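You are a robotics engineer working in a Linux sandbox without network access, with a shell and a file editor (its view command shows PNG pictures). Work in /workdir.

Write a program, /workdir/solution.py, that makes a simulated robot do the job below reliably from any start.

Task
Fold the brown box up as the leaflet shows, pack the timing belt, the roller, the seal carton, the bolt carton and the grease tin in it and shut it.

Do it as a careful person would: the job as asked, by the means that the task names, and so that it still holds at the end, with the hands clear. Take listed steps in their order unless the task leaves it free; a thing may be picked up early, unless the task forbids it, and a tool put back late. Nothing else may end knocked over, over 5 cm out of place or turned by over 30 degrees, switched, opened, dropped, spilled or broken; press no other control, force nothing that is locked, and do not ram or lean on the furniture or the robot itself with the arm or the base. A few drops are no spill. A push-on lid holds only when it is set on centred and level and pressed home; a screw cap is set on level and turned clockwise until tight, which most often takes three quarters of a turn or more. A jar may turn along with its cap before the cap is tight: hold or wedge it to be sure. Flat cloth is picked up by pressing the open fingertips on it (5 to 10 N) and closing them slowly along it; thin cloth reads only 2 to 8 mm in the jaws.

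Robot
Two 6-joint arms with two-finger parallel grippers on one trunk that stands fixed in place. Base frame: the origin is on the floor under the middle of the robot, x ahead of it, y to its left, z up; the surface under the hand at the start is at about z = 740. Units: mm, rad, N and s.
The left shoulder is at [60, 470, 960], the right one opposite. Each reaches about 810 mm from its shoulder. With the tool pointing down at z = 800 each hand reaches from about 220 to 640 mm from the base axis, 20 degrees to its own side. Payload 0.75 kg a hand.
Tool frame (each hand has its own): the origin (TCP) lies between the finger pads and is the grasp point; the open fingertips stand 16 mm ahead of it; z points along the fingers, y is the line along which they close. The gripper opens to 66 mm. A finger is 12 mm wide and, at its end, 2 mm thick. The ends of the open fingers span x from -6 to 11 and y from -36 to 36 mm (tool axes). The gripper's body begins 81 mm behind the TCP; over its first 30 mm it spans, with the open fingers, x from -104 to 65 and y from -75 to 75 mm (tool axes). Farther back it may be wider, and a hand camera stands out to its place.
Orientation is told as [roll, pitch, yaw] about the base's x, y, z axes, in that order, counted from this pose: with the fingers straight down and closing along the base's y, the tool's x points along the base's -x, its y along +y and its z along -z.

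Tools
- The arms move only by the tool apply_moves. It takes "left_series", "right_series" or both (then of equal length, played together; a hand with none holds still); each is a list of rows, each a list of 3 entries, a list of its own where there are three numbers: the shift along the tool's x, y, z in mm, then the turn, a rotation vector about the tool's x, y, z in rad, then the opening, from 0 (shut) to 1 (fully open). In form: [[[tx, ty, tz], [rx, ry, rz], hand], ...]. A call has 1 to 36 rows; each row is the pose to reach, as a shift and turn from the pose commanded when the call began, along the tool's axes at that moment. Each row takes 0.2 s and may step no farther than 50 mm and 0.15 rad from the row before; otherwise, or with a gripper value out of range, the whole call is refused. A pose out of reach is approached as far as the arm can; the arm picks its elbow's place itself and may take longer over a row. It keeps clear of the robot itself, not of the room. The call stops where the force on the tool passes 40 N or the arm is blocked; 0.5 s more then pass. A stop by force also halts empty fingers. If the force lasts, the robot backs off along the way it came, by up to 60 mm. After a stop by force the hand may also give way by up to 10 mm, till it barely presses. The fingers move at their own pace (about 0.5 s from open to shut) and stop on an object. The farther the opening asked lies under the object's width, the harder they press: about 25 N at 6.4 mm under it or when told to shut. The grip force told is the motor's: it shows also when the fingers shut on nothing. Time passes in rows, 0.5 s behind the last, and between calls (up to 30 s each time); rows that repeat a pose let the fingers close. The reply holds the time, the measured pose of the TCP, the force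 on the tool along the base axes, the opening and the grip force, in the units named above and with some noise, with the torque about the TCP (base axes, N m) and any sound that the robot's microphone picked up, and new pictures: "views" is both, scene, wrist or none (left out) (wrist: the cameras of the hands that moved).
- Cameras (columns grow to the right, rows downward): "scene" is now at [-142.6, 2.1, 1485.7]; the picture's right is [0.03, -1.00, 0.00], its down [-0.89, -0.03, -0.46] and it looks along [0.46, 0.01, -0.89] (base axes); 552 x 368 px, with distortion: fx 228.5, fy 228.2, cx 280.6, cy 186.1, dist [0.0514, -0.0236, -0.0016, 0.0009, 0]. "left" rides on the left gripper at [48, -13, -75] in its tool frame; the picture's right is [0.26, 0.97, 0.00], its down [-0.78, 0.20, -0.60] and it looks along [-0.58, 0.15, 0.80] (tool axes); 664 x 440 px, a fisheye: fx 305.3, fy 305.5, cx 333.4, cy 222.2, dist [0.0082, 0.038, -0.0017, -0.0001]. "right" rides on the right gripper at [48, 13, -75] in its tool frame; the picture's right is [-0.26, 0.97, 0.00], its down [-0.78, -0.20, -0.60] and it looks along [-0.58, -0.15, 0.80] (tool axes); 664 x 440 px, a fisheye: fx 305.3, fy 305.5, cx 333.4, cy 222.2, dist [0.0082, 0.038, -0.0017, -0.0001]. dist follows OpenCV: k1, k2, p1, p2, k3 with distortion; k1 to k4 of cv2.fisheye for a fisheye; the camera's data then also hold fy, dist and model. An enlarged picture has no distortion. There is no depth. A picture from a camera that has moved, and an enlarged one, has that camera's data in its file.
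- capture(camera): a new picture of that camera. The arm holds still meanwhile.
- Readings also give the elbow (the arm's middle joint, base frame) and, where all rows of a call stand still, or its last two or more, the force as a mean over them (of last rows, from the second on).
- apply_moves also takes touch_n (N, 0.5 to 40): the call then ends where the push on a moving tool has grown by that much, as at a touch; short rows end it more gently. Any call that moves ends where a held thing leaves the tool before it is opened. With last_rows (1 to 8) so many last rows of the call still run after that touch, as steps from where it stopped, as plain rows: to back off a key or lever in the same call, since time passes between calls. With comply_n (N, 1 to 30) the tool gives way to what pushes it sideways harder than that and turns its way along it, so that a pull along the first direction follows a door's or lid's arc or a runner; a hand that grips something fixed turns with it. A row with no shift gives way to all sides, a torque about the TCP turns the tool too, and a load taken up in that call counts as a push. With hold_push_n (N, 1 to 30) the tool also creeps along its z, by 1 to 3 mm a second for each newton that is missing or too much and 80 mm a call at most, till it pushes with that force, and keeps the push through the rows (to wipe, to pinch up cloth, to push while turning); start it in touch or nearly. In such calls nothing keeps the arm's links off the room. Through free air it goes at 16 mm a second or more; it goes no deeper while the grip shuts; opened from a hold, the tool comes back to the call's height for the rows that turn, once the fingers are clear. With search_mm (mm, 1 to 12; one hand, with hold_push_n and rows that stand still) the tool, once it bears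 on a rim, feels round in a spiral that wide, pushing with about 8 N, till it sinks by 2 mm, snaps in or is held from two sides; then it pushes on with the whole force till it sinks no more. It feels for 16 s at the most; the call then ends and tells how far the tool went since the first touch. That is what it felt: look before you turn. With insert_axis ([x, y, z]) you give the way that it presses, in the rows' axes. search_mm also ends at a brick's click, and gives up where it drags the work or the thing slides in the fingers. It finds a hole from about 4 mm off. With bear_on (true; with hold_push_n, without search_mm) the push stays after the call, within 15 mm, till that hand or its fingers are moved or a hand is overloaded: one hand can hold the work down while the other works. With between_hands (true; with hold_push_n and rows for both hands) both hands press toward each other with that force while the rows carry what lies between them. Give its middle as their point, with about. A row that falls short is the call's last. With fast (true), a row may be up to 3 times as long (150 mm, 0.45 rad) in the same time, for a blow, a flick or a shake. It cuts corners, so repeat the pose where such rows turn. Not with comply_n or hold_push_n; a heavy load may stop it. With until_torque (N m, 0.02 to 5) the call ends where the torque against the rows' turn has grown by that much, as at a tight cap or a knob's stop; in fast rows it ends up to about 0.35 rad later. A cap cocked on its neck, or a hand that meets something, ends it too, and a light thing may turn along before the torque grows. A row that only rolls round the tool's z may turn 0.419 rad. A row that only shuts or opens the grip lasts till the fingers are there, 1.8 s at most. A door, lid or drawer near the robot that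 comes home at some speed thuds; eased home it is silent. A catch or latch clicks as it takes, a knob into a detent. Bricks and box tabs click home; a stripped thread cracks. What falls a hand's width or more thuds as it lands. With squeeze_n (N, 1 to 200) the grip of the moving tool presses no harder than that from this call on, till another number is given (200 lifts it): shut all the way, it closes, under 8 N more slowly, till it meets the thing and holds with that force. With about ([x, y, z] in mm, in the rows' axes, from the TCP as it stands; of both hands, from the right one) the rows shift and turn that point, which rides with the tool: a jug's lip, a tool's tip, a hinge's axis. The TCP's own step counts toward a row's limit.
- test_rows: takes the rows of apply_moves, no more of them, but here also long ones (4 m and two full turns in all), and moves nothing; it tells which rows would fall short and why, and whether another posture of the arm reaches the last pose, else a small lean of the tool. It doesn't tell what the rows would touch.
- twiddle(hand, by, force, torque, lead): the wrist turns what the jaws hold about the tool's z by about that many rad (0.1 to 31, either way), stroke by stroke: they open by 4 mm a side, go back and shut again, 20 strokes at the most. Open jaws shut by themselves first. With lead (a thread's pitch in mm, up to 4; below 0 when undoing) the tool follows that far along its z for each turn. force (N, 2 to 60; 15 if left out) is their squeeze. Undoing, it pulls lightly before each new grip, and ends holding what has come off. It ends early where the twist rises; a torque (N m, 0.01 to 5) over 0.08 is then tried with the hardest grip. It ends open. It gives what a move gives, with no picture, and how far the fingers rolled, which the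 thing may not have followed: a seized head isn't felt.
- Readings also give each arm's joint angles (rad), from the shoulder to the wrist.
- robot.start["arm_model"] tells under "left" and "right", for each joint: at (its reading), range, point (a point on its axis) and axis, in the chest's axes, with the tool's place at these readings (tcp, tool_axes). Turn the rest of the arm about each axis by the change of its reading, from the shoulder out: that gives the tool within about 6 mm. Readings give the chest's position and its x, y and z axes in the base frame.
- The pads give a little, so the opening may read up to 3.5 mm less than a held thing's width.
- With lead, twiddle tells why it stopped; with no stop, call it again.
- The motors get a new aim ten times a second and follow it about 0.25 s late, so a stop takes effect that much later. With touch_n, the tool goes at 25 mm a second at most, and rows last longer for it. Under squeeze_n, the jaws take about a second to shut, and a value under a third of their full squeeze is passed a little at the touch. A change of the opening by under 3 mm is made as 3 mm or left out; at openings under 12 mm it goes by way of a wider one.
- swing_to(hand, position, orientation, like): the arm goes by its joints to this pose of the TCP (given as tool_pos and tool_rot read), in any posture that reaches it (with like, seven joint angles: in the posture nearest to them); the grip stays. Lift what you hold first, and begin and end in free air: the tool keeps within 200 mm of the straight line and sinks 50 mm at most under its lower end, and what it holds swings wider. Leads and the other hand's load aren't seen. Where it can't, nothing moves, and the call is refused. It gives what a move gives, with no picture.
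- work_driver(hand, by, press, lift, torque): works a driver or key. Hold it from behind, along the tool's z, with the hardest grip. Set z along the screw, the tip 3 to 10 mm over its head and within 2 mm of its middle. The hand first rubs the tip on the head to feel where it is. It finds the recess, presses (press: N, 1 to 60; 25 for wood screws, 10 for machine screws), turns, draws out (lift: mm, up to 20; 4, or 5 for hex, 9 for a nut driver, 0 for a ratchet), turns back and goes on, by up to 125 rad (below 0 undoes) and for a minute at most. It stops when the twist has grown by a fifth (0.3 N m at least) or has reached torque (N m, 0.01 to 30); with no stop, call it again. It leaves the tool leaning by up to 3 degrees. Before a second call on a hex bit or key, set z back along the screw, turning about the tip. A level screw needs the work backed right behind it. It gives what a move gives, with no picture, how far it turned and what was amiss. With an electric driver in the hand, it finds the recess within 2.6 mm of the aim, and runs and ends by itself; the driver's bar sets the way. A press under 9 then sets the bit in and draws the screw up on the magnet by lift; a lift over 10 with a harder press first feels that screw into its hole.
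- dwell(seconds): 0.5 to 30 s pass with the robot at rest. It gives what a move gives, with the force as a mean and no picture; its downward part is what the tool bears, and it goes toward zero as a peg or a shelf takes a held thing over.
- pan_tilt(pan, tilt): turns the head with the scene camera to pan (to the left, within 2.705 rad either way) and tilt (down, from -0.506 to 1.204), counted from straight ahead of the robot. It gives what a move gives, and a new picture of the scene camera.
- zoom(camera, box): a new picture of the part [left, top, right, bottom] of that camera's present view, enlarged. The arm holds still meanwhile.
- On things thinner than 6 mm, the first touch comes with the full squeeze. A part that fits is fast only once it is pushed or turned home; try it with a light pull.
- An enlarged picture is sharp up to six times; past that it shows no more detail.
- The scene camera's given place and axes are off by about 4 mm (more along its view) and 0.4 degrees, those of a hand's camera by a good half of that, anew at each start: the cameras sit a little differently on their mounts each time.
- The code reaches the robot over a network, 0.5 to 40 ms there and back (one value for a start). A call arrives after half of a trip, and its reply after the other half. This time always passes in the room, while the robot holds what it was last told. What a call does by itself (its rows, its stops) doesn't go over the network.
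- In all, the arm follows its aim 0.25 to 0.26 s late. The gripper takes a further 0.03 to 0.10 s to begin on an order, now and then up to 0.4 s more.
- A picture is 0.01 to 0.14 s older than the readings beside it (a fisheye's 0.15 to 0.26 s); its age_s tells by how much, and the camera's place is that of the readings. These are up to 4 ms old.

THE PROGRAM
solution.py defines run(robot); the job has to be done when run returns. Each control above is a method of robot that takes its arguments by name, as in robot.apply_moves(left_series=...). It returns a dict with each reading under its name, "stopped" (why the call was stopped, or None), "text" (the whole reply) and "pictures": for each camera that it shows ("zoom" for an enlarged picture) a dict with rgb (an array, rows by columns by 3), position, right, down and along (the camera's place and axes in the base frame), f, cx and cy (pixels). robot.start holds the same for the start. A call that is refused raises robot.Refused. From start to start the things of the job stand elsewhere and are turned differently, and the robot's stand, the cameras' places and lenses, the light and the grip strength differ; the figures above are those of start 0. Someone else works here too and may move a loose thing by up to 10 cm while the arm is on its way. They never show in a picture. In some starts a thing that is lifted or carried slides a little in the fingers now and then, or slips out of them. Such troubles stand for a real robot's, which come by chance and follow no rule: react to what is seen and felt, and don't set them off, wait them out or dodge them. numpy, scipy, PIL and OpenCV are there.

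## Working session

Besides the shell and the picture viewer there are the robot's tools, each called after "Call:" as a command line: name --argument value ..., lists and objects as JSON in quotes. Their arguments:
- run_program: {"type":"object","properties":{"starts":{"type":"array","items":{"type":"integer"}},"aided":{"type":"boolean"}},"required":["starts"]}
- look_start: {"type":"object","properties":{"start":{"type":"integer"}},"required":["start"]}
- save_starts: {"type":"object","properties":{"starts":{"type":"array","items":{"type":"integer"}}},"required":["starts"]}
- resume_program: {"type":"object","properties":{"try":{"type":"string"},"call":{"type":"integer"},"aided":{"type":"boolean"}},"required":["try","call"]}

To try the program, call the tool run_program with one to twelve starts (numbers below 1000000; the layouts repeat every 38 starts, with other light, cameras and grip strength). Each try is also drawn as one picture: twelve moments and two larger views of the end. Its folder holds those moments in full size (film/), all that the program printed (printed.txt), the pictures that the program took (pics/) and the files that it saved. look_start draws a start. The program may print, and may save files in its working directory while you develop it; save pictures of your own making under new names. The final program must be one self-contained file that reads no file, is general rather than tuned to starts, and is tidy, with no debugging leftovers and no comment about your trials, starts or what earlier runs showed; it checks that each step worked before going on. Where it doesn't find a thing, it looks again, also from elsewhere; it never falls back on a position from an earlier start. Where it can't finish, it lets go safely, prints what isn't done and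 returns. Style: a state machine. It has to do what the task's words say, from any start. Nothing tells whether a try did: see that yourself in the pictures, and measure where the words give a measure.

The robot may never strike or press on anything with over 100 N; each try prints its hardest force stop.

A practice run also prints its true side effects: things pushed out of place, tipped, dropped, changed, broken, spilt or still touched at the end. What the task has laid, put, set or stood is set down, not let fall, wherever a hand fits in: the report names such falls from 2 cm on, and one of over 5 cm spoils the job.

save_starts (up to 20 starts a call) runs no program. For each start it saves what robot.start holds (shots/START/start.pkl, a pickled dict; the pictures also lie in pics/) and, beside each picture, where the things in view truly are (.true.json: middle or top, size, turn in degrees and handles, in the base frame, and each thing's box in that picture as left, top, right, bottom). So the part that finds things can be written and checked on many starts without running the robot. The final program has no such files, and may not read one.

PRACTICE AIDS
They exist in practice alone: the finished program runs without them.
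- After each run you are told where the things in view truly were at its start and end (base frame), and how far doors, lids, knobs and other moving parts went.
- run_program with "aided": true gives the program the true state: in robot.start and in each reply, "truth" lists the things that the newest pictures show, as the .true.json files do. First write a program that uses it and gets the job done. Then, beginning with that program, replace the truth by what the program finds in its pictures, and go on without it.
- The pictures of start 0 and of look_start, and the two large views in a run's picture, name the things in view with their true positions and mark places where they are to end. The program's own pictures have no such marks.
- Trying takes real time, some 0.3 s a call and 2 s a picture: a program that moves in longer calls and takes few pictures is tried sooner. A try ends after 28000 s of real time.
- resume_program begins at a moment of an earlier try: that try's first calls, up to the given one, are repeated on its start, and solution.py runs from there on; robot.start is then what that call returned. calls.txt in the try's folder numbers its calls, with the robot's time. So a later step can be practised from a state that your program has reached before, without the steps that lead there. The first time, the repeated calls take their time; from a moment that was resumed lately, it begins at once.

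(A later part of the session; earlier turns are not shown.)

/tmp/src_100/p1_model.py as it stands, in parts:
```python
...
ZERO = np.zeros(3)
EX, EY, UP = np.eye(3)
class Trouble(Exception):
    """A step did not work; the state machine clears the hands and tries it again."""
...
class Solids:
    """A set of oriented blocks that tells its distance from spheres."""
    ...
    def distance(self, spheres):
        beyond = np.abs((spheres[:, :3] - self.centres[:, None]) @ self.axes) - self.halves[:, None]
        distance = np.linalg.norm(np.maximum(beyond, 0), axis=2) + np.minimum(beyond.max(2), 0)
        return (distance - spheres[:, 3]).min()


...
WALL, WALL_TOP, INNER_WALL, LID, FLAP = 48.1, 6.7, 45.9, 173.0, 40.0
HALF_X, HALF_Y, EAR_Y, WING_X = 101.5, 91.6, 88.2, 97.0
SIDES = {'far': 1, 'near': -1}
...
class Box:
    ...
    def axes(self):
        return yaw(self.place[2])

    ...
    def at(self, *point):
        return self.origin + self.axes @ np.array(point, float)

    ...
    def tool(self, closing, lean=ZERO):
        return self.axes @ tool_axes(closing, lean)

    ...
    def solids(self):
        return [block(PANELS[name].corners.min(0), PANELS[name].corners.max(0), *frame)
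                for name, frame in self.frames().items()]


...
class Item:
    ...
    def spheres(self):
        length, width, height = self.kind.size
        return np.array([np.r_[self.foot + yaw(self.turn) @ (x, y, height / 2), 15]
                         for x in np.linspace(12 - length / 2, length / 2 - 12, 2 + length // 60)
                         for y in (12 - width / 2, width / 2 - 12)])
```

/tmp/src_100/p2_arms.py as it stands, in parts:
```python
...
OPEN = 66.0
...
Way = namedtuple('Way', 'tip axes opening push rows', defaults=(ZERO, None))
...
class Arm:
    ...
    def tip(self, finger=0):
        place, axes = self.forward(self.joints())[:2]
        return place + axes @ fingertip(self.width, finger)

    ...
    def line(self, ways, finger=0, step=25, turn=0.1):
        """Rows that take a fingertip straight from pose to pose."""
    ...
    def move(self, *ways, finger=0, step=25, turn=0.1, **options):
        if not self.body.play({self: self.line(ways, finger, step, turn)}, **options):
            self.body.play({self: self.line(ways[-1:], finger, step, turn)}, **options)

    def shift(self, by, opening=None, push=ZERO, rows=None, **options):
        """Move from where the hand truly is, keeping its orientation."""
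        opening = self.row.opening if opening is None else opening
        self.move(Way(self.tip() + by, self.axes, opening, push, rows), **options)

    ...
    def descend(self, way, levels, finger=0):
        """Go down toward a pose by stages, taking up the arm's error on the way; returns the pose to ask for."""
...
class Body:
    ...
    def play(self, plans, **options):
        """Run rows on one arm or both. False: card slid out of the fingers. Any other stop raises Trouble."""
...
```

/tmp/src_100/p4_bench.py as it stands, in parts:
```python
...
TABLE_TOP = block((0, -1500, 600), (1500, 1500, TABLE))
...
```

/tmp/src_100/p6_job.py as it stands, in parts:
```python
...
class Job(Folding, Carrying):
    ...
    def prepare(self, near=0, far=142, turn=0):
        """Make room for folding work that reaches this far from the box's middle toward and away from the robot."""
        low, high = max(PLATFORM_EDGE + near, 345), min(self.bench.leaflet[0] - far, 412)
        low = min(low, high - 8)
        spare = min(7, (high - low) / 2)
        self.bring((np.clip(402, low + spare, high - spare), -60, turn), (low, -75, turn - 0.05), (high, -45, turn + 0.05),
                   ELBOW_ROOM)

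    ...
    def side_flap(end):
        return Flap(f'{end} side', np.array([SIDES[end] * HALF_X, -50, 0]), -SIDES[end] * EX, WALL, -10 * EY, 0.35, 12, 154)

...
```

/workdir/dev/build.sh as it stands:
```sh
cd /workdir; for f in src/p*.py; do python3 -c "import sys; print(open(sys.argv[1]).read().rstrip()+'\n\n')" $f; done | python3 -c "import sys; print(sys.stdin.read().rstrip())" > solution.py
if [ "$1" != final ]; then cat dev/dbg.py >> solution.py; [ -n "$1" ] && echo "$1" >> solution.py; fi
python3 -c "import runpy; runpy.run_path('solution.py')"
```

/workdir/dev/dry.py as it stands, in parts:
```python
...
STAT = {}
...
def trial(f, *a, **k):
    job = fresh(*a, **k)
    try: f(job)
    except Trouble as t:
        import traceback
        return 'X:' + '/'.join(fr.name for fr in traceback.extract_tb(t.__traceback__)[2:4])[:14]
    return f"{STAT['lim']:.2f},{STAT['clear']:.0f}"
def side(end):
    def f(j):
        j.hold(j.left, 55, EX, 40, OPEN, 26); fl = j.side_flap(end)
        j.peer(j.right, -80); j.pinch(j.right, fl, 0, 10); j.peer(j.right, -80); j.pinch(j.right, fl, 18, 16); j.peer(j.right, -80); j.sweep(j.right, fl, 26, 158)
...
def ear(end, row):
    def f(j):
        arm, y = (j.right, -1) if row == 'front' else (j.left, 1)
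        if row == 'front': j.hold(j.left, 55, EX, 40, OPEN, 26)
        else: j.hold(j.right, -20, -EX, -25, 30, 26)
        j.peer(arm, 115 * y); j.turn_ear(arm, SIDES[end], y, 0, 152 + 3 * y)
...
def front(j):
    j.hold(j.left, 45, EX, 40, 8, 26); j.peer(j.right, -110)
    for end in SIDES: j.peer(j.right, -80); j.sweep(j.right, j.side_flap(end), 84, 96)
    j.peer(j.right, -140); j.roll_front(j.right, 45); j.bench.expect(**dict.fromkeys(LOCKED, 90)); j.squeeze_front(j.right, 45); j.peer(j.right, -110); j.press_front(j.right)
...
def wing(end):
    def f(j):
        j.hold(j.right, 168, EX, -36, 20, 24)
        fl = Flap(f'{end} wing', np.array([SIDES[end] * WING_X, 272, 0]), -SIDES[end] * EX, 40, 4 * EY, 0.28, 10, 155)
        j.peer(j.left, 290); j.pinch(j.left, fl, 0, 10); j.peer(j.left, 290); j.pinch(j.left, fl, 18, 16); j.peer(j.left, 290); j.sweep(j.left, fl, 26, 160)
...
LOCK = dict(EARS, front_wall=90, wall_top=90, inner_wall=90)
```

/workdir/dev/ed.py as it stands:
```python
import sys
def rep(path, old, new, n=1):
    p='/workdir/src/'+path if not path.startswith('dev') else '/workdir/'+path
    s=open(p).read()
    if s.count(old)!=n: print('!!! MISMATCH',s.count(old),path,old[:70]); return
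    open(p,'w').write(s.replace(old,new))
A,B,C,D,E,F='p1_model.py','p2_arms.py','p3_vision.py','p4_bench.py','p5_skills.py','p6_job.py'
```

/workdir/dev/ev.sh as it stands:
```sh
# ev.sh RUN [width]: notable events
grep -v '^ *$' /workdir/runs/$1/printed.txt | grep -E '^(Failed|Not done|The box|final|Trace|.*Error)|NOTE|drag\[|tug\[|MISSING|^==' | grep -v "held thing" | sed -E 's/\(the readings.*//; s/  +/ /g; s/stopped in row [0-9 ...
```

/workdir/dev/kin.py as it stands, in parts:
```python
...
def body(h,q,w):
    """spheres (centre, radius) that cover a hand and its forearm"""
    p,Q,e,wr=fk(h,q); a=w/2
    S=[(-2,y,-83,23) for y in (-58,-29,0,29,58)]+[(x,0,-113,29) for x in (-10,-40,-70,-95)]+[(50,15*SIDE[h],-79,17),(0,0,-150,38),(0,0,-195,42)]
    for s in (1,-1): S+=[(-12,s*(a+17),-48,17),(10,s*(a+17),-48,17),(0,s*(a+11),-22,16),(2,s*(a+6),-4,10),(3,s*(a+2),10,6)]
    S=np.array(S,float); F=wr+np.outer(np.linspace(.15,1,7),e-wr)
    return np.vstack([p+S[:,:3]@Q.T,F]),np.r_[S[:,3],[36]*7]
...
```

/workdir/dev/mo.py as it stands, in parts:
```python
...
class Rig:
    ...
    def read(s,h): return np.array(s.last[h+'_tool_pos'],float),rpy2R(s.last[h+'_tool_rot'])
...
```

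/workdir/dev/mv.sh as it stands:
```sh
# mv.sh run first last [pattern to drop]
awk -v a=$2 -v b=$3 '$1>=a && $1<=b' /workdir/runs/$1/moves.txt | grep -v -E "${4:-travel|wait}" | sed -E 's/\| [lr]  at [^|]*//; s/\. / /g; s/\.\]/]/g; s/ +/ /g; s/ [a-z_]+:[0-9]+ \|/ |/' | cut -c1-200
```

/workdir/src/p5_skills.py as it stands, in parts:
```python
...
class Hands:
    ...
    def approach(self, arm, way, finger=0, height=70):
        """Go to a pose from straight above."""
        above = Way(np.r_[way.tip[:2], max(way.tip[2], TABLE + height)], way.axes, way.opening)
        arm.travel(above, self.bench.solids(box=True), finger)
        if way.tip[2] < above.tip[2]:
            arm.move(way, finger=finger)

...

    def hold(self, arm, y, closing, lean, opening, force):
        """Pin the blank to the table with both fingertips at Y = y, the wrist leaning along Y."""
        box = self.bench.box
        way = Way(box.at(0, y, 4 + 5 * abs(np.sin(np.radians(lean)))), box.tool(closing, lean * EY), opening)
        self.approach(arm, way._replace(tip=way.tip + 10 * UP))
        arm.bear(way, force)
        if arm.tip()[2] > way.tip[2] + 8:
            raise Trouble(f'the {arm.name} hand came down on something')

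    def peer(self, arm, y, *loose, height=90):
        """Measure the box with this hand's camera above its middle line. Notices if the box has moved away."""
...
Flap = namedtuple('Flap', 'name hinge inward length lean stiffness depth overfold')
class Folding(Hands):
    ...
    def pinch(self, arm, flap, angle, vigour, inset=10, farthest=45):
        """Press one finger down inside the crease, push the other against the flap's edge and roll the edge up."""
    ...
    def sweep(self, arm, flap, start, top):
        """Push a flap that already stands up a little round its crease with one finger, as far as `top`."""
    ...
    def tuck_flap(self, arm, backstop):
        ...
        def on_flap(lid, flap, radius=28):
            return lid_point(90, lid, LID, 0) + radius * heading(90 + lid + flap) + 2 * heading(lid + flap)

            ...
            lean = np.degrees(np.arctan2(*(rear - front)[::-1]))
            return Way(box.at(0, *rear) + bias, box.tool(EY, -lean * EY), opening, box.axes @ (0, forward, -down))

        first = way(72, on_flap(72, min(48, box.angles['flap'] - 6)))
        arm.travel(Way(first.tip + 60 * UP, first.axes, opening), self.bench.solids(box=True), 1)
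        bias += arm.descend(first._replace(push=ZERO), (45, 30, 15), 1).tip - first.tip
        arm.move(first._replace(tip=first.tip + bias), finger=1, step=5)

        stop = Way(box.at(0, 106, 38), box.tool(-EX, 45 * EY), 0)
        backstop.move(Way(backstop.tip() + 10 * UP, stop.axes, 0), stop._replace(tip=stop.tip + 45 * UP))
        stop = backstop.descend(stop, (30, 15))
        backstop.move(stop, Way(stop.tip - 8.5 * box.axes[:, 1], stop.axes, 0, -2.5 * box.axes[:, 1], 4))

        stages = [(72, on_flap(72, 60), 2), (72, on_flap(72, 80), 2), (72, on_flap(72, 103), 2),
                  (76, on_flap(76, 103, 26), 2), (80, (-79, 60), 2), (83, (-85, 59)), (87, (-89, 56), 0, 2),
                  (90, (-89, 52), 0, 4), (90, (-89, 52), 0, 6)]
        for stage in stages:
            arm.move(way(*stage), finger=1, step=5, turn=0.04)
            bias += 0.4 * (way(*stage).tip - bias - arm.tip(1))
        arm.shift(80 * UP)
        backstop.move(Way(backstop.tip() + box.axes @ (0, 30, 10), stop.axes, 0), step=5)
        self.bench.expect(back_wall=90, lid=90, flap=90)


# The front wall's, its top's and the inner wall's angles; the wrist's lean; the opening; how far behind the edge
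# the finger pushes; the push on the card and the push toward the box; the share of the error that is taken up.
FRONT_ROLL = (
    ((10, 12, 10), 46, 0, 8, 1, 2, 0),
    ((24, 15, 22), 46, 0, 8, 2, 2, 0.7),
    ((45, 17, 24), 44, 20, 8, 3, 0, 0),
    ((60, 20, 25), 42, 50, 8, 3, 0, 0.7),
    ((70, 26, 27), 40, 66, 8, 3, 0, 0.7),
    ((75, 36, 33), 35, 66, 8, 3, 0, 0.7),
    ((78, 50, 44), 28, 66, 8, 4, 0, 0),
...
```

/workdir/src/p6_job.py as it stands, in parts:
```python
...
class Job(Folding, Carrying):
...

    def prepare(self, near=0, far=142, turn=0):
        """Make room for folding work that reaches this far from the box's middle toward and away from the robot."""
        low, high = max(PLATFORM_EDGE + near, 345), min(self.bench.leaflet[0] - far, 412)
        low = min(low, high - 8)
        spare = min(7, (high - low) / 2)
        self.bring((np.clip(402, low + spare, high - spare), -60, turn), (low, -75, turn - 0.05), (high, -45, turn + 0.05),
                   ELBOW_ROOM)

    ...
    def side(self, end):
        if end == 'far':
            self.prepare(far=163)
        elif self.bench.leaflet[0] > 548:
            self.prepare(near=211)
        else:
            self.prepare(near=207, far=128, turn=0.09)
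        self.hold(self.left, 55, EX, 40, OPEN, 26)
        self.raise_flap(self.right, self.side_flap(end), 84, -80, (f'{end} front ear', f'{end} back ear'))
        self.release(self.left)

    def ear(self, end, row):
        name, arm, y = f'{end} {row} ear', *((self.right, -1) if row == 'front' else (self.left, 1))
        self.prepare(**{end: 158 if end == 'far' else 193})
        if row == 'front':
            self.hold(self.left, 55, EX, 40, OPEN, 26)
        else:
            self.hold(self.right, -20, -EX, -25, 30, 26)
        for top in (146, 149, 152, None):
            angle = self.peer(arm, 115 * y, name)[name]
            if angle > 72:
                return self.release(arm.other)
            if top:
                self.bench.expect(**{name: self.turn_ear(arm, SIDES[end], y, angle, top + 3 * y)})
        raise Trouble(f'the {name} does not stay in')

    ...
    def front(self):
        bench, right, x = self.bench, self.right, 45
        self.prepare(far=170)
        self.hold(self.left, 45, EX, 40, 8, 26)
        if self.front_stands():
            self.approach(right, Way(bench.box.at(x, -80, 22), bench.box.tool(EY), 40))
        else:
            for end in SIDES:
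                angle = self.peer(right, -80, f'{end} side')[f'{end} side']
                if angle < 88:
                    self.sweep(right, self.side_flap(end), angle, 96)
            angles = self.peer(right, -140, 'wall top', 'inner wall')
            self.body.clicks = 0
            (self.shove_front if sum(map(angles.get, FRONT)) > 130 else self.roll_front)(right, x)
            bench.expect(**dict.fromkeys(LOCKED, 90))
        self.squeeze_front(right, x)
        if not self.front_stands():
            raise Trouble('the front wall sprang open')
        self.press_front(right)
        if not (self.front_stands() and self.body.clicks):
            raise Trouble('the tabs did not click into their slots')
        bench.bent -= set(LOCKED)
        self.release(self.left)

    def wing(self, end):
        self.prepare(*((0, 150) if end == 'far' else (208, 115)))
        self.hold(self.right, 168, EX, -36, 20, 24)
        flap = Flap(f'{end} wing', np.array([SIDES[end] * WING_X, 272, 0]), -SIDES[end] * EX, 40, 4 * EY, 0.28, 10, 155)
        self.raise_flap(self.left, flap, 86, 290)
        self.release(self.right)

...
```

```bash
cd /workdir; cat >> dev/dry.py <<'EOF'
def hold_at(j, arm, x, y, closing, lean, opening):
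    box = j.bench.box; way = Way(box.at(x, y, 4 + 5 * abs(np.sin(np.radians(lean)))), box.tool(closing, lean * EY), opening)
    j.approach(arm, way); STAT['box'] = Solids([TABLE_TOP, *box.solids()]).distance(arm.spheres()[10:])
EOF
cat > /tmp/t.py <<'EOF'
exec(open('/workdir/dev/dry.py').read())
for hx,hy,lean,fl_lean,fy in [(0,55,40,-10,-50),(0,62,40,-10,-50),(0,55,44,-10,-50),(0,55,40,-15,-50),(0,55,40,-10,-58),(0,60,43,-14,-54),(-25,55,40,-10,-50),(25,55,40,-10,-50)]:
    out=[]
    for end,x in (('far',380),('near',401)):
        def f(j):
            hold_at(j,j.left,hx,hy,EX,lean,OPEN); fl=j.side_flap(end); fl=fl._replace(lean=fl_lean*EY, hinge=fl.hinge*(1,0,0)+(0,fy,0))
            j.peer(j.right, -80); j.pinch(j.right, fl, 0, 10); j.peer(j.right, -80); j.sweep(j.right, fl, 26, 158)
        out.append((trial(f,x,-60,0), round(STAT['box'])))
    print(hx,hy,lean,fl_lean,fy,out)
for hx,hy,lean,fl_lean,fy in [(0,168,-36,4,272),(-30,168,-36,4,272),(-50,168,-36,4,272),(0,155,-36,4,272),(0,155,-38,8,278),(-25,155,-38,8,278),(-25,155,-38,4,278),(-25,155,-38,0,278)]:
    out=[]
    for end,x in (('far',390),('near',400),('flap',400)):
        def f(j):
            hold_at(j,j.right,hx,hy,EX,lean,20)
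            fl = Flap('flap', np.array([0, 312.7, 0]), -EY, FLAP, ZERO, 0.3, 10, 96) if end=='flap' else Flap(f'{end} wing', np.array([SIDES[end] * WING_X, fy, 0]), -SIDES[end] * EX, 40, fl_lean * EY, 0.28, 10, 155)
            j.peer(j.left, 290); j.pinch(j.left, fl, 0, 10); j.peer(j.left, 290); j.sweep(j.left, fl, 26, fl.overfold+5)
        out.append((trial(f,x,-60,0,**LOCK), round(STAT['box'])))
    print(hx,hy,lean,fl_lean,fy,out)
EOF
time python3 /tmp/t.py; sh dev/ev.sh 100_start5 200
```

```text
0 55 40 -10 -50 [('0.16,3', 24), ('0.33,12', 24)]
0 62 40 -10 -50 [('0.16,9', 24), ('0.33,12', 24)]
0 55 44 -10 -50 [('0.16,11', 17), ('0.33,12', 17)]
0 55 40 -15 -50 [('0.20,10', 24), ('0.29,10', 24)]
0 55 40 -10 -58 [('0.19,9', 24), ('0.34,12', 24)]
0 60 43 -14 -54 [('0.21,23', 19), ('0.32,12', 19)]
-25 55 40 -10 -50 [('0.16,14', 24), ('0.33,12', 24)]
25 55 40 -10 -50 [('0.16,-3', 24), ('0.33,12', 24)]
0 168 -36 4 272 [('0.15,-14', 14), ('0.12,19', 14), ('0.12,0', 14)]
-30 168 -36 4 272 [('0.21,3', 15), ('0.19,19', 15), ('0.19,8', 15)]
-50 168 -36 4 272 [('0.25,19', 14), ('0.23,19', 14), ('0.23,19', 14)]
0 155 -36 4 272 [('0.19,-1', 14), ('0.17,19', 14), ('0.17,6', 14)]
0 155 -38 8 278 [('X:pinch/finger_f', 12), ('0.17,18', 12), ('0.17,9', 12)]
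-25 155 -38 8 278 [('X:pinch/finger_f', 12), ('0.23,19', 12), ('0.23,14', 12)]
-25 155 -38 4 278 [('0.25,17', 12), ('0.23,19', 12), ('0.23,14', 12)]
-25 155 -38 0 278 [('0.25,12', 12), ('0.23,19', 12), ('0.23,14', 12)]
== raise the far side @57 t=103:
 NOTE[132] (right hand): the force on the tool passed its limit at 40 N drag:1192 bring:1820 prepare:1828
Failed to raise the far side: a move was stopped: (right hand): the force on the tool passed its limit at 40 N 
== raise the far side @137 t=226:
 drag[148] [360. -60. 0.]
 NOTE[177] (left hand): the force on the tool passed its limit at 40 N pinch:1247 raise_flap:1307 side:1849
Failed to raise the far side: a move was stopped: (left hand): the force on the tool passed its limit at 40 N 
== raise the near side @224 t=393:
 NOTE[249] (right hand): the force on the tool passed its limit at 40 N drag:1192 bring:1820 prepare:1828
Failed to raise the near side: a move was stopped: (right hand): the force on the tool passed its limit at 40 N 
== raise the near side @254 t=451:
 drag[265] [397. -60. 0.1]
 drag[278] [397. -60. 0.1]
== fold the near back ear in @333 t=598:
 drag[345] [383. -60. 0.]
 drag[358] [383. -60. 0.]
 drag[371] [383. -60. 0.]
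== fold the near front ear in @401 t=741:
 drag[413] [383. -60. 0.]
 drag[426] [383. -60. 0.]
 drag[456] [383. -60. 0.]
== fold the far back ear in @486 t=904:
 drag[498] [365. -60. 0.]
== lock the front wall @589 t=1113:
 drag[601] [353. -60. 0.]
 NOTE[665] heard: click, click squeeze_front:1399 front:1902
 NOTE[665] (right hand): the force on the tool passed its limit at 42 N squeeze_front:1399 front:1902
Failed to lock the front wall: a move was stopped: (right hand): the force on the tool passed its limit at 42 N 
== raise the far wing @702 t=1302:
 NOTE[719] (right hand): the force on the tool passed its limit at 40 N pinch:1247 raise_flap:1307 wing:1915
Failed to raise the far wing: a move was stopped: (right hand): the force on the tool passed its limit at 40 N 
== raise the near wing @767 t=1429:
 NOTE[793] (left hand): the force on the tool passed its limit at 40 N drag:1192 bring:1820 prepare:1828
Failed to raise the near wing: a move was stopped: (left hand): the force on the tool passed its limit at 40 N 
== raise the near wing @798 t=1494:
 drag[809] [402. -60. 0.]
== slide the box between the hands @914 t=1697:
 drag[927] [370. -15. 0.]
== shut the box @1095 t=2004:
The box is folded, packed and shut.
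final 
real	0m3.724s
user	0m3.861s
sys	0m0.060s
```

```bash
cd /workdir; cat > /tmp/e.py <<'EOF'
exec(open('/workdir/dev/ed.py').read())
rep(E, '''    def hold(self, arm, y, closing, lean, opening, force):
        """Pin the blank to the table with both fingertips at Y = y, the wrist leaning along Y."""
        box = self.bench.box
        way = Way(box.at(0, y, 4 + 5''', '''    def hold(self, arm, spot, closing, lean, opening, force):
        """Pin the blank to the table with both fingertips at this spot, the wrist leaning along Y."""
        box = self.bench.box
        way = Way(box.at(*spot, 4 + 5''')
rep(F, '''        self.hold(self.left, 55, EX, 40, OPEN, 26)
        self.raise_flap''', '''        self.hold(self.left, (-28 if end == 'far' else 0, 55), EX, 40, OPEN, 26)
        self.raise_flap''')
rep(F, "self.hold(self.left, 55, EX, 40, OPEN, 26)", "self.hold(self.left, (0, 55), EX, 40, OPEN, 26)")
rep(F, "self.hold(self.right, -20, -EX", "self.hold(self.right, (0, -20), -EX")
rep(F, "self.hold(self.left, 45, EX", "self.hold(self.left, (0, 45), EX")
rep(F, '''        self.hold(self.right, 168, EX, -36, 20, 24)
        flap =''', '''        self.hold(self.right, (-45 if end == 'far' else 0, 164), EX, -36, 20, 24)
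        flap =''')
rep(F, "self.hold(self.right, 168, EX", "self.hold(self.right, (-35, 164), EX")
rep(F, '''    def prepare(self, near=0, far=142, turn=0):''', '''    def prepare(self, near=0, far=142, turn=0, farthest=406):''')
rep(F, '''min(self.bench.leaflet[0] - far, 412)''', '''min(self.bench.leaflet[0] - far, farthest)''')
rep(F, '''(low, -75, turn - 0.05), (high, -45, turn + 0.05),''', '''(low, -72, turn - 0.04), (high, -50, turn + 0.04),''')
rep(F, "self.prepare(far=163)", "self.prepare(far=163, farthest=392)")
EOF
python3 /tmp/e.py; sed -i 's/j.hold(j.left, 55,/j.hold(j.left, (0,55),/; s/j.hold(j.right, -20,/j.hold(j.right, (0,-20),/; s/j.hold(j.left, 45,/j.hold(j.left, (0,45),/; s/j.hold(j.right, 168,/j.hold(j.right, (0,164),/' dev/dry.py; sh dev/mv.sh 100_start0 856 910 'travel|wait'; echo; sh dev/mv.sh 100_start19 921 960 'travel|wait'
```

```text
859 swing_lid:1463 | l* at [377 10 79] err [-3.2 -1.4 -0.6] push [ 0 -1 -2] F [ 1 -0 2] w 0.0/0 g 20 # bw=90 l=68 flap=47 fs=90 fbe=90 fwg=90 ns=90 nbe=90 nw=89
863 descend:528 tuck_flap:1482 | r* at [378 -94 141] err [-1.6 3.3 -0.5] push [0 0 0] F [1 1 1] w 47.6/48 g 0 # wt=91 bw=90 l=70 flap=47 fbe=90 fwg=90 ns=90 nbe=90 nw=89
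864 descend:528 tuck_flap:1482 | r* at [379 -96 127] err [-1.6 2.1 0.5] push [0 0 0] F [0 0 2] w 47.6/48 g 0 # wt=91 iw=88 bw=90 l=70 flap=47 fbe=90 fwg=90 nbe=90 nw=89
865 descend:528 tuck_flap:1482 | r* at [379 -96 111] err [-2.1 1.2 0 ] push [0 0 0] F [-0 -0 1] w 47.6/48 g 0 # fw=89 wt=91 iw=88 bw=90 l=70 flap=47 fbe=90 nbe=90 nw=89
866 tuck_flap:1483 | r* at [380 -95 96] err [-1.3 2 -0.2] push [ 0 0 -1] F [-0 0 2] w 47.6/48 g 0 # fw=89 wt=91 iw=88 bw=90 l=71 flap=47 fbe=90 nbe=90 nw=89
867 tuck_flap:1486 | l* at [378 88 83] err [0.2 1.7 0.3] push [0 0 0] F [ 2 -2 -2] w 0.0/0 g 20 
868 descend:528 tuck_flap:1487 | l* at [378 88 68] err [-1 2.4 0.7] push [0 0 0] F [ 0 -0 2] w 0.0/0 g 20 
869 descend:528 tuck_flap:1487 | l* at [378 86 52] err [-1.5 2.2 0.3] push [0 0 0] F [-1 3 1] w 0.0/0 g 20 
870 tuck_flap:1488 | l* at [379 77 38] err [-2.6 1.1 -0.2] push [ 0 -2 0] F [-3 5 2] w 0.0/0 g 20 
871 tuck_flap:1494 | r* at [380 -91 92] err [-2.7 2.6 -1.6] push [-0 2 -1] F [3 2 0] w 48.1/48 g 1 # fw=89 wt=91 iw=88 bw=90 l=72 flap=60 ffe=90 fbe=90 nbe=90
872 tuck_flap:1494 | r* at [380 -85 88] err [-2.7 1.2 -1.7] push [-0 2 -1] F [ 3 -0 -0] w 48.1/48 g 1 # fw=89 wt=91 iw=88 bw=90 l=73 flap=75 ffe=90 fbe=90 nbe=90
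873 tuck_flap:1494 | r* at [380 -75 85] err [-1 -1.1 -2.4] push [-0 2 -1] F [-4 -6 2] w 48.4/48 g 2 # fw=89 wt=91 iw=88 bw=89 l=74 flap=94 ffe=90 fbe=90 nbe=90
874 tuck_flap:1494 | r* at [380 -75 76] err [-0.8 -0.7 -1.5] push [-0 2 -1] F [-0 -3 2] w 48.4/48 g 2 # fw=89 wt=91 iw=88 bw=89 l=77 flap=96 ffe=90 fbe=90 nbe=90
875 tuck_flap:1494 | r* at [379 -74 69] err [ 0.9 -0.6 4.1] push [-0 2 -1] F [ -7 -11 9] w 49.0/48 g 4 # fw=89 wt=91 iw=88 bw=86 l=81 flap=90 ffe=90 fbe=89 nbe=89
876 tuck_flap:1494 | r* at [378 -80 63] err [ 2.5 5.3 12.5] push [ 0 0 -1] F [-5 -6 16] w 47.3/48 g 0 # fw=89 wt=91 iw=88 bw=86 l=81 flap=89 ffe=90 fbe=89 nbe=89
877 tuck_flap:1494 | r* at [377 -85 52] err [ 4.1 11 25.7] push [ 0 0 -2] F [ -9 -10 27] w 46.7/48 g 0 # fw=89 wt=91 iw=88 bw=86 l=81 flap=89 ffe=90 fbe=89 nbe=89
878 tuck_flap:1494 | r* at [376 -88 38] err [ 5.7 14.4 40.5] push [ 0 0 -4] F [0 0 1] w 47.6/48 g 0 # fw=89 wt=94 iw=85 bw=86 l=81 flap=88 ffe=90 fbe=89 nbe=89
879 withdraw:1137 | r* at [381 -75 98] err [-0.6 0.6 -0.2] push [0 0 0] F [-0 1 -2] w 59.7/60 g 0 # fw=89 wt=94 iw=85 bw=86 l=81 flap=88 ffe=90 fbe=89 nbe=89
880 withdraw:1137 | l* at [381 135 90] err [0.5 0.1 1.3] push [0 0 0] F [ 3 -2 -3] w 0.0/0 g 20 # fw=89 wt=94 iw=85 bw=86 l=81 flap=88 ffe=90 fwg=89 nfe=90
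886 swing_lid:1463 | l* at [378 10 79] err [-3.1 -0.6 -2.2] push [ 0 -1 -2] F [ 3 -3 -3] w 0.0/0 g 19 # bw=86 l=81 flap=88 fs=90 fbe=89 fwg=89 ns=90 nbe=89 nw=89
890 descend:528 tuck_flap:1482 | r* at [378 -94 141] err [-1.1 0.1 1.5] push [0 0 0] F [0 0 2] w 47.6/48 g 0 # wt=94 bw=86 l=81 flap=88 fbe=89 fwg=89 ns=90 nbe=89 nw=89
891 descend:528 tuck_flap:1482 | r* at [379 -94 125] err [-0.5 1 1.8] push [0 0 0] F [-0 -0 2] w 47.6/48 g 0 # wt=94 iw=85 bw=86 l=81 flap=88 fbe=89 fwg=89 nbe=89 nw=89
892 descend:528 tuck_flap:1482 | r* at [379 -95 109] err [-0.1 1.2 2 ] push [0 0 0] F [2 1 1] w 47.6/48 g 0 # fw=89 wt=94 iw=85 bw=86 l=81 flap=88 fbe=89 nbe=89 nw=89
893 tuck_flap:1483 | r* at [379 -95 94] err [-1.1 0.2 0.2] push [ 0 0 -1] F [0 0 0] w 47.6/48 g 0 # fw=89 wt=94 iw=85 bw=86 l=81 flap=88 fbe=89 nbe=89 nw=89
894 tuck_flap:1486 | l* at [379 87 83] err [ 1 -1 1.3] push [0 0 0] F [ 2 -3 -3] w 0.0/0 g 19 
895 descend:528 tuck_flap:1487 | l* at [379 87 68] err [0.4 0.5 0.9] push [0 0 0] F [0 0 2] w 0.0/0 g 19 
896 descend:528 tuck_flap:1487 | l* at [378 87 52] err [-0.6 0.7 -0.5] push [0 0 0] F [-1 2 2] w 0.0/0 g 19 
897 tuck_flap:1488 | l* at [379 78 38] err [-0.1 -0.1 0.3] push [-0 -2 0] F [-2 4 2] w 0.0/0 g 19 
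898 tuck_flap:1494 | r* at [379 -92 90] err [-3.7 3.3 0.1] push [ 0 2 -1] F [ 3 4 -0] w 47.6/48 g 0 # fw=89 wt=94 iw=85 bw=86 l=81 flap=88 fbe=89 nfe=90 nbe=89
899 tuck_flap:1494 | r* at [380 -86 86] err [-3.5 3.6 0.4] push [ 0 2 -1] F [ 3 3 -2] w 47.6/48 g 0 # fw=89 wt=94 iw=85 bw=86 l=81 flap=88 fbe=89 nfe=90 nbe=89
900 tuck_flap:1494 | r* at [381 -76 83] err [-0.6 -0.5 1.4] push [ 0 2 -1] F [-4 -8 4] w 48.4/48 g 2 # fw=89 wt=94 iw=85 bw=86 l=81 flap=88 ffe=90 fbe=89 nbe=89
901 tuck_flap:1494 | r* at [380 -77 73] err [ 3.2 -2 3.1] push [ 0 2 -1] F [-0 -4 5] w 48.1/48 g 2 # fw=89 wt=94 iw=85 bw=86 l=81 flap=88 ffe=90 fbe=89 nbe=89
902 tuck_flap:1494 | r* at [378 -75 65] err [ 6.4 -3.5 7.6] push [ 0 2 -1] F [ -5 -11 10] w 48.7/48 g 3 # fw=89 wt=94 iw=85 bw=86 l=81 flap=88 ffe=90 fbe=89 nbe=89
903 tuck_flap:1494 | r* at [376 -79 59] err [ 9.5 1.1 15.9] push [ 0 0 -1] F [-5 -8 17] w 47.0/48 g 0 # fw=89 wt=94 iw=85 bw=86 l=81 flap=88 ffe=90 fbe=89 nbe=89
904 tuck_flap:1494 | r* at [373 -83 48] err [12.3 5.7 29.2] push [ 0 0 -2] F [ -7 -12 28] w 46.4/48 g 0 # fw=89 wt=94 iw=85 bw=86 l=81 flap=88 ffe=90 fbe=89 nbe=89
905 tuck_flap:1494 | r* at [370 -85 34] err [15.5 8.8 43.9] push [ 0 0 -4] F [1 2 1] w 47.6/48 g 0 # fw=89 wt=94 iw=85 bw=86 l=81 flap=88 ffe=90 fbe=89 nbe=89
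906 withdraw:1137 | r* at [385 -78 98] err [1 1 0.2] push [0 0 0] F [ 1 2 -2] w 59.7/60 g 0 # fw=89 wt=94 iw=85 bw=86 l=81 flap=88 ffe=90 fbe=89 nbe=89
907 withdraw:1137 | l* at [381 131 90] err [ 1.4 -2.1 1.3] push [0 0 0] F [ 2 -2 -3] w 0.0/0 g 19 # fw=89 wt=94 iw=85 bw=86 l=81 flap=88 ffe=90 fwg=89 nfe=90

924 swing_lid:1463 | l* at [379 8 79] err [-1.6 1.4 -5.5] push [ 0 -1 -2] F [ 1 -2 4] w 0.0/0 g 25 # bw=87 l=77 flap=55 fs=91 fbe=89 fwg=89 ns=90 nbe=90 nw=89
928 descend:528 tuck_flap:1482 | r* at [380 -93 140] err [-2.1 0.3 -0.8] push [0 0 0] F [ 0 -1 1] w 48.0/48 g 0 # wt=89 bw=86 l=80 flap=55 fbe=89 fwg=89 ns=90 nbe=89 nw=89
929 descend:528 tuck_flap:1482 | r* at [382 -93 125] err [-0.4 -0.9 -0.7] push [0 0 0] F [1 0 2] w 48.0/48 g 0 # wt=89 iw=90 bw=86 l=80 flap=55 fbe=89 fwg=89 nbe=89 nw=89
930 descend:528 tuck_flap:1482 | r* at [381 -92 111] err [ 1.3 -0.9 -0.3] push [0 0 0] F [1 1 1] w 48.0/48 g 0 # fw=89 wt=89 iw=90 bw=86 l=80 flap=55 fbe=89 nbe=89 nw=89
931 tuck_flap:1483 | r* at [379 -92 95] err [ 0.8 -1.3 -2.2] push [ 0 0 -1] F [0 0 1] w 48.0/48 g 0 # fw=89 wt=89 iw=90 bw=86 l=80 flap=55 fbe=89 nbe=89 nw=89
932 tuck_flap:1486 | l* at [379 88 83] err [ 0.8 3.8 -5.4] push [0 0 0] F [ 2 -2 -3] w 0.0/0 g 25 
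933 descend:528 tuck_flap:1487 | l* at [379 88 68] err [ 1 4.4 -5.5] push [0 0 0] F [-0 0 2] w 0.0/0 g 25 
934 descend:528 tuck_flap:1487 | l* at [378 84 57] err [ 1.5 4 -5.3] push [0 0 0] F [-2 2 2] w 0.0/0 g 25 
935 tuck_flap:1488 | l* at [378 75 43] err [ 0.9 3.7 -5.1] push [ 0 -2 0] F [-2 5 2] w 0.0/0 g 25 
936 tuck_flap:1494 | r* at [379 -89 92] err [-0.1 -0.9 -3.7] push [-0 2 -1] F [ 5 2 -1] w 48.4/48 g 1 # fw=89 wt=89 iw=90 bw=90 l=73 flap=60 ffe=90 fbe=90 nbe=90
937 tuck_flap:1494 | r* at [379 -83 90] err [-0.4 -1.5 -4.5] push [-0 2 -1] F [ 4 0 -1] w 48.4/48 g 1 # fw=89 wt=89 iw=90 bw=90 l=73 flap=79 ffe=90 fbe=90 nbe=90
938 tuck_flap:1494 | r* at [380 -72 87] err [ 0.3 -3.4 -3.6] push [-0 2 -1] F [-5 -5 2] w 48.4/48 g 2 # fw=89 wt=89 iw=90 bw=89 l=74 flap=97 ffe=90 fbe=90 nbe=90
939 tuck_flap:1494 | r* at [380 -73 78] err [ 0.7 -2.3 -2.2] push [-0 2 -1] F [-1 -3 2] w 48.4/48 g 1 # fw=89 wt=89 iw=90 bw=89 l=77 flap=100 ffe=90 fbe=90 nbe=90
940 tuck_flap:1494 | r* at [379 -73 70] err [ 2.3 -4.3 -2.7] push [-0 2 -1] F [-3 -7 2] w 48.8/48 g 2 # fw=89 wt=89 iw=90 bw=87 l=83 flap=93 ffe=90 fbe=90 nbe=90
941 tuck_flap:1494 | r* at [379 -77 67] err [ 3 -0.6 -0.1] push [ 0 0 -1] F [-2 -4 3] w 48.0/48 g 0 # fw=89 wt=89 iw=90 bw=88 l=84 flap=92 ffe=90 fbe=90 nbe=90
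942 tuck_flap:1494 | r* at [378 -82 59] err [ 2.3 -1.5 -1.6] push [ 0 0 -2] F [-3 -2 2] w 48.0/48 g 0 # fw=89 wt=89 iw=90 bw=90 l=87 flap=93 ffe=90 fbe=90 nbe=90
943 tuck_flap:1494 | r* at [378 -82 54] err [ 1.7 -2.7 -2.2] push [ 0 0 -4] F [-4 -3 5] w 48.0/48 g 0 # fw=89 wt=89 iw=90 bw=90 l=90 flap=91 ffe=90 fbe=90 nbe=90
944 tuck_flap:1494 | r* at [378 -81 54] err [ 1.7 -3.3 -2.5] push [ 0 0 -6] F [-2 -4 6] w 48.0/48 g 0 # fw=89 wt=89 iw=90 bw=90 l=90 flap=90 ffe=90 fbe=90 nbe=90
945 shift:496 tuck_flap:1496 | r* at [379 -85 132] err [-0 -1.2 -3.8] push [0 0 0] F [ 1 1 -2] w 48.0/48 g 0 # fw=89 wt=89 iw=90 bw=90 l=90 flap=90 ffe=90 fbe=90 nbe=90
946 tuck_flap:1497 | l* at [380 108 48] err [ 1.4 2.9 -4.5] push [0 0 0] F [ 3 -2 -3] w 0.0/0 g 25 # fw=89 wt=89 iw=90 bw=87 l=93 flap=87 ffe=90 fbe=89 nbe=89
```

```bash
cd /workdir; cat > /tmp/e.py <<'EOF'
exec(open('/workdir/dev/ed.py').read())
s = open('src/'+E).read()
i = s.index("        stop = Way(box.at(0, 106, 38)"); j = s.index("        arm.shift(80 * UP)\n        backstop")
new = '''        stop = Way(box.at(0, 106, 38), box.tool(-EX, 45 * EY), 0)
        backstop.move(Way(backstop.tip() + 10 * UP, stop.axes, 0), stop._replace(tip=stop.tip + 45 * UP))
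        stop = backstop.descend(stop, (30, 15))
        backstop.move(stop, Way(stop.tip - 8.5 * box.axes[:, 1], stop.axes, 0, -2 * box.axes[:, 1], 4))

        def gets_to(lid, front, forward=0, down=1):
            rows = arm.line([way(lid, front, forward, down)], 1, step=5, turn=0.04)
            counter = Way(stop.tip - 8.5 * box.axes[:, 1], stop.axes, 0, -(2 + forward) * box.axes[:, 1], len(rows))
            self.body.play({arm: rows, backstop: backstop.line([counter])})
            error = way(lid, front).tip - bias - arm.tip(1)
            if error[2] > -5:
                bias[:] += 0.4 * error
            return error[2] > -5

        for flap, forward in (60, 1), (80, 3), (104, 4.5):
            gets_to(72, on_flap(72, flap), forward)
        for farther in (0, 3, 6, 9):
            gets_to(76, on_flap(76, 104, 27) + (farther, 0), 5 + farther / 3)
            if gets_to(80, (farther - 78, 58), 5.5 + farther / 3) and gets_to(83, (-84, 58), 1):
                break
        else:
            raise Trouble('the flap does not go in behind the front wall')
        for stage in (87, (-89, 56), 0, 2), (90, (-89, 52), 0, 4), (90, (-89, 52), 0, 6):
            gets_to(*stage)
'''
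open('src/'+E,'w').write(s[:i]+new+s[j:])
EOF
python3 /tmp/e.py; sh dev/build.sh "MAX_FAIL=2; FILM=1"; grep -n "^== shut" runs/100_start5/printed.txt
```

```text
196:== shut the box @call 1095 t=2004
```

Call:
resume_program --try "100_start0" --call 856 --aided true

```text
start 0: the program ran to its end; ended at 1616 s after 57 calls; force stops 2, the hardest at 40 N; side effects: none; picture: runs/102_start0/film.png
truly, at the start (base frame, mm): brown box middle [386.0, -140.0, 741.0], turned -10.0 degrees; timing belt middle [377.0, -413.0, 753.0], turned -6.0 degrees; brown box inside top [387.0, -138.0, 743.0], turned -10.0 degrees; roller middle [679.0, -340.0, 753.0], turned 98.0 degrees; seal carton middle [429.0, 380.0, 751.0], turned -71.0 degrees; bolt carton middle [488.0, 258.0, 752.0], turned 88.0 degrees; grease tin middle [315.0, 238.0, 752.0], turned 60.0 degrees; brown box front wall middle [366.0, -254.0, 741.0], turned to -0.0 degrees (shut 90.0, open 0.0); brown box wall top middle [362.0, -281.0, 741.0], turned to -0.0 degrees (shut 90.0, open 0.0); brown box inner wall middle [357.0, -308.0, 741.0], turned to 0.0 degrees (shut 90.0, open 0.0); brown box left lid wing middle [312.0, 106.0, 741.0], turned to 0.0 degrees (shut 90.0, open 0.0); brown box left front ear middle [242.0, -234.0, 741.0], turned to -0.0 degrees (shut 90.0, open 0.0); brown box left side middle [263.0, -118.0, 741.0], turned to 0.0 degrees (shut 90.0, open 0.0); brown box right front ear middle [490.0, -278.0, 741.0], turned to -0.0 degrees (shut 90.0, open 0.0); brown box right side middle [510.0, -162.0, 741.0], turned to 0.0 degrees (shut 90.0, open 0.0); brown box lid middle [426.0, 83.0, 741.0], turned to 0.0 degrees (shut 90.0, open 0.0)
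truly, at the end (base frame, mm): brown box middle [377.0, -20.0, 741.0], turned 0.0 degrees; timing belt middle [323.0, -13.0, 756.0], turned 92.0 degrees; brown box inside top [377.0, -19.0, 743.0], turned 0.0 degrees; seal carton middle [382.0, 17.0, 754.0], turned 90.0 degrees; bolt carton middle [380.0, -52.0, 755.0], turned 89.0 degrees; grease tin middle [437.0, 18.0, 755.0], turned -121.0 degrees; vice jaw middle [233.0, -830.0, 950.0], slid to -0.0 (shut 0.0, open 80.0); vice screw bar middle [158.0, -830.0, 926.0], turned to -0.0 degrees (shut 0.0, open 200.0); scrap tray middle [475.0, 660.0, 753.0], turned -90.0 degrees
truly, parts that move: brown box front wall turns from 90 (shut) to 0 (open) degrees: -0 at the start, -1.1 to 90.5 on the way, 89.4 at the end; brown box wall top turns from 90 (shut) to 0 (open) degrees: -0 at the start, -0 to 98 on the way, 91 at the end; brown box inner wall turns from 90 (shut) to 0 (open) degrees: 0 at the start, -1.3 to 109.2 on the way, 88.2 at the end; brown box left lid wing turns from 90 (shut) to 0 (open) degrees: 0 at the start, 0 to 157 on the way, 88.8 at the end; brown box left front ear turns from 90 (shut) to 0 (open) degrees: -0 at the start, -72.9 to 161.9 on the way, 89.6 at the end; brown box left side turns from 90 (shut) to 0 (open) degrees: 0 at the start, 0 to 159.2 on the way, 90.1 at the end; brown box right front ear turns from 90 (shut) to 0 (open) degrees: -0 at the start, -76.7 to 157.8 on the way, 89.6 at the end; brown box right side turns from 90 (shut) to 0 (open) degrees: 0 at the start, 0 to 160.4 on the way, 89.7 at the end
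```

```bash
cd /workdir; cat > dev/mv2.sh <<'EOF'
# mv2.sh run first last [drop]: keeps both arms, only lid angles
awk -v a=$2 -v b=$3 '$1>=a && $1<=b' /workdir/runs/$1/moves.txt | grep -v -E "${4:-travel|wait|descend}" | sed -E 's/\. / /g; s/\.\]/]/g; s/ +/ /g; s/ [a-z_]+:[0-9]+ \|/ |/; s/ w [0-9.]+\/[0-9]+ g [0-9]+//g; s/ (fw|wt|iw|ffe|fbe|nbe|nfe|fs|ns|fwg|nw)=[0-9]+//g' | cut -c1-210
EOF
sh dev/mv2.sh 102_start0 856 920; tail -3 runs/102_start0/printed.txt | cut -c1-200
```

```text
863 swing_lid:1473 | l* at [377 10 79] err [-3.4 -0.2 0.5] push [ 0 -1 -2] F [ 0 -1 3] # bw=90 l=67 flap=47
876 tuck_flap:1493 | l at [377 10 79] err [-3.8 2.8 -2.9] push [ 0 -1 -2] F [ 0 -0 1] | r* at [379 -94 96] err [-1.4 0.6 -0.8] push [ 0 0 -1] F [1 0 3] # bw=90 l=72 flap=47
878 tuck_flap:1496 | l* at [378 88 83] err [0.1 1.6 0.7] push [0 0 0] F [ 3 -2 -3] | r at [379 -94 96] err [-1.5 0.6 -2.1] push [ 0 0 -1] F [-0 -1 2] # bw=90 l=72 flap=47
884 tuck_flap:1498 | l* at [379 77 38] err [-2.9 1.8 -0.4] push [ 0 -2 0] F [-2 4 1] | r at [379 -94 96] err [-1.6 0.6 -2.6] push [ 0 0 -1] F [-1 -1 2] # bw=90 l=72 flap=47
886 gets_to:1503 tuck_flap:1510 | l* at [379 77 38] err [-2.1 1.6 -0.4] push [ 0 -3 0] F [-1 5 1] | r* at [379 -91 92] err [-1.8 0.3 -1.4] push [-0 1 -1] F [ 2 2 -1] # bw=90 l=73 flap=55
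888 gets_to:1503 tuck_flap:1510 | l* at [379 77 38] err [-1.7 1.6 -0.5] push [ 0 -5 0] F [-0 5 1] | r* at [379 -84 88] err [-2.1 0.8 -0.8] push [-0 3 -1] F [ 4 1 -1] # bw=90 l=72 flap=78
890 gets_to:1503 tuck_flap:1510 | l* at [379 77 38] err [-1.4 1.3 -0.6] push [ 0 -6 0] F [-3 8 0] | r* at [380 -73 85] err [-2.2 1.8 -0.2] push [-0 4 -1] F [-2 -6 3] # bw=90 l=72 flap=104
892 gets_to:1503 tuck_flap:1512 | l* at [379 77 38] err [-1.1 1.3 -0.7] push [ 0 -7 0] F [-3 9 2] | r* at [380 -76 74] err [-2.7 3.5 0.1] push [-0 5 -1] F [ 1 -2 2] # bw=90 l=76 flap=107
894 gets_to:1503 tuck_flap:1513 | l* at [379 77 38] err [-1.7 0.4 -0.5] push [ 0 -7 0] F [-1 8 1] | r* at [380 -76 66] err [-2.2 2.6 1.4] push [-0 5 -1] F [-3 -7 2] # bw=90 l=78 flap=107
896 gets_to:1503 tuck_flap:1513 | l* at [379 77 38] err [-1.7 0.1 -0.4] push [ 0 -3 0] F [-1 2 0] | r* at [380 -81 62] err [-1.7 3.4 -0.2] push [-0 1 -1] F [-3 -4 2] # bw=90 l=82 flap=95
898 gets_to:1503 tuck_flap:1518 | l* at [379 77 38] err [-2 -0 -0.4] push [ 0 -2 0] F [-3 3 2] | r* at [380 -86 57] err [-2.2 3.6 -0.3] push [ 0 0 -2] F [-2 -2 2] # bw=90 l=86 flap=93
900 gets_to:1503 tuck_flap:1518 | l* at [379 77 38] err [-1.8 -0 -0.3] push [ 0 -2 0] F [-2 2 2] | r* at [380 -86 52] err [-2.1 1.8 -0.2] push [ 0 0 -4] F [-4 -5 6] # bw=90 l=90 flap=91
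902 gets_to:1503 tuck_flap:1518 | l* at [379 77 38] err [-1.8 -0 -0.3] push [ 0 -2 0] F [-2 3 1] | r* at [380 -86 52] err [-2.1 1.3 -0.4] push [ 0 0 -6] F [-1 -2 9] # bw=90 l=90 flap=91
904 shift:496 tuck_flap:1519 | l at [379 77 38] err [-1.6 -0 -0.3] push [ 0 -2 0] F [-1 2 2] | r* at [378 -84 132] err [-0.7 1.8 -1.8] push [0 0 0] F [ 0 0 -3] # bw=90 l=90 flap=91
906 tuck_flap:1520 | l* at [378 107 48] err [-1 1 0.8] push [0 0 0] F [ 3 -2 -2] # bw=87 l=93 flap=87
The box is folded, packed and shut.
final 
                                                                                                                                                                                                        
```

Call:
resume_program --try "100_start0" --call 883 --aided true

```text
start 0: the program ran to its end; ended at 1667 s after 58 calls; force stops 1, the hardest at 40 N; side effects: none; picture: runs/103_start0/film.png
truly, at the start (base frame, mm): brown box middle [386.0, -140.0, 741.0], turned -10.0 degrees; timing belt middle [377.0, -413.0, 753.0], turned -6.0 degrees; brown box inside top [387.0, -138.0, 743.0], turned -10.0 degrees; roller middle [679.0, -340.0, 753.0], turned 98.0 degrees; seal carton middle [429.0, 380.0, 751.0], turned -71.0 degrees; bolt carton middle [488.0, 258.0, 752.0], turned 88.0 degrees; grease tin middle [315.0, 238.0, 752.0], turned 60.0 degrees; brown box front wall middle [366.0, -254.0, 741.0], turned to -0.0 degrees (shut 90.0, open 0.0); brown box wall top middle [362.0, -281.0, 741.0], turned to -0.0 degrees (shut 90.0, open 0.0); brown box inner wall middle [357.0, -308.0, 741.0], turned to 0.0 degrees (shut 90.0, open 0.0); brown box left lid wing middle [312.0, 106.0, 741.0], turned to 0.0 degrees (shut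 90.0, open 0.0); brown box left front ear middle [242.0, -234.0, 741.0], turned to -0.0 degrees (shut 90.0, open 0.0); brown box left side middle [263.0, -118.0, 741.0], turned to 0.0 degrees (shut 90.0, open 0.0); brown box right front ear middle [490.0, -278.0, 741.0], turned to -0.0 degrees (shut 90.0, open 0.0); brown box right side middle [510.0, -162.0, 741.0], turned to 0.0 degrees (shut 90.0, open 0.0); brown box lid middle [426.0, 83.0, 741.0], turned to 0.0 degrees (shut 90.0, open 0.0)
truly, at the end (base frame, mm): brown box middle [380.0, -22.0, 741.0], turned 1.0 degrees; timing belt middle [326.0, -15.0, 756.0], turned 93.0 degrees; brown box inside top [380.0, -20.0, 743.0], turned 1.0 degrees; roller middle [446.0, -49.0, 756.0], turned 70.0 degrees; seal carton middle [385.0, 16.0, 754.0], turned 91.0 degrees; bolt carton middle [384.0, -53.0, 755.0], turned 90.0 degrees; grease tin middle [440.0, 18.0, 755.0], turned -120.0 degrees; vice jaw middle [233.0, -830.0, 950.0], slid to -0.0 (shut 0.0, open 80.0); vice screw bar middle [158.0, -830.0, 926.0], turned to -0.0 degrees (shut 0.0, open 200.0); scrap tray middle [475.0, 660.0, 753.0], turned -90.0 degrees
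truly, parts that move: brown box front wall turns from 90 (shut) to 0 (open) degrees: -0 at the start, -0 to 90.4 on the way, 89.4 at the end; brown box wall top turns from 90 (shut) to 0 (open) degrees: -0 at the start, -0 to 94 on the way, 93.7 at the end; brown box inner wall turns from 90 (shut) to 0 (open) degrees: 0 at the start, 0 to 88.2 on the way, 85.4 at the end; brown box left lid wing turns from 90 (shut) to 0 (open) degrees: 0 at the start, 0 to 88.8 on the way, 88.7 at the end; brown box left front ear turns from 90 (shut) to 0 (open) degrees: -0 at the start, -0 to -0 on the way, -0 at the end; brown box left side turns from 90 (shut) to 0 (open) degrees: 0 at the start, 0 to 90.1 on the way, 90.1 at the end; brown box right front ear turns from 90 (shut) to 0 (open) degrees: -0 at the start, -0 to 90.6 on the way, 89.6 at the end; brown box right side turns from 90 (shut) to 0 (open) degrees: 0 at the start, 0 to 89.7 on the way, 89.7 at the end
```

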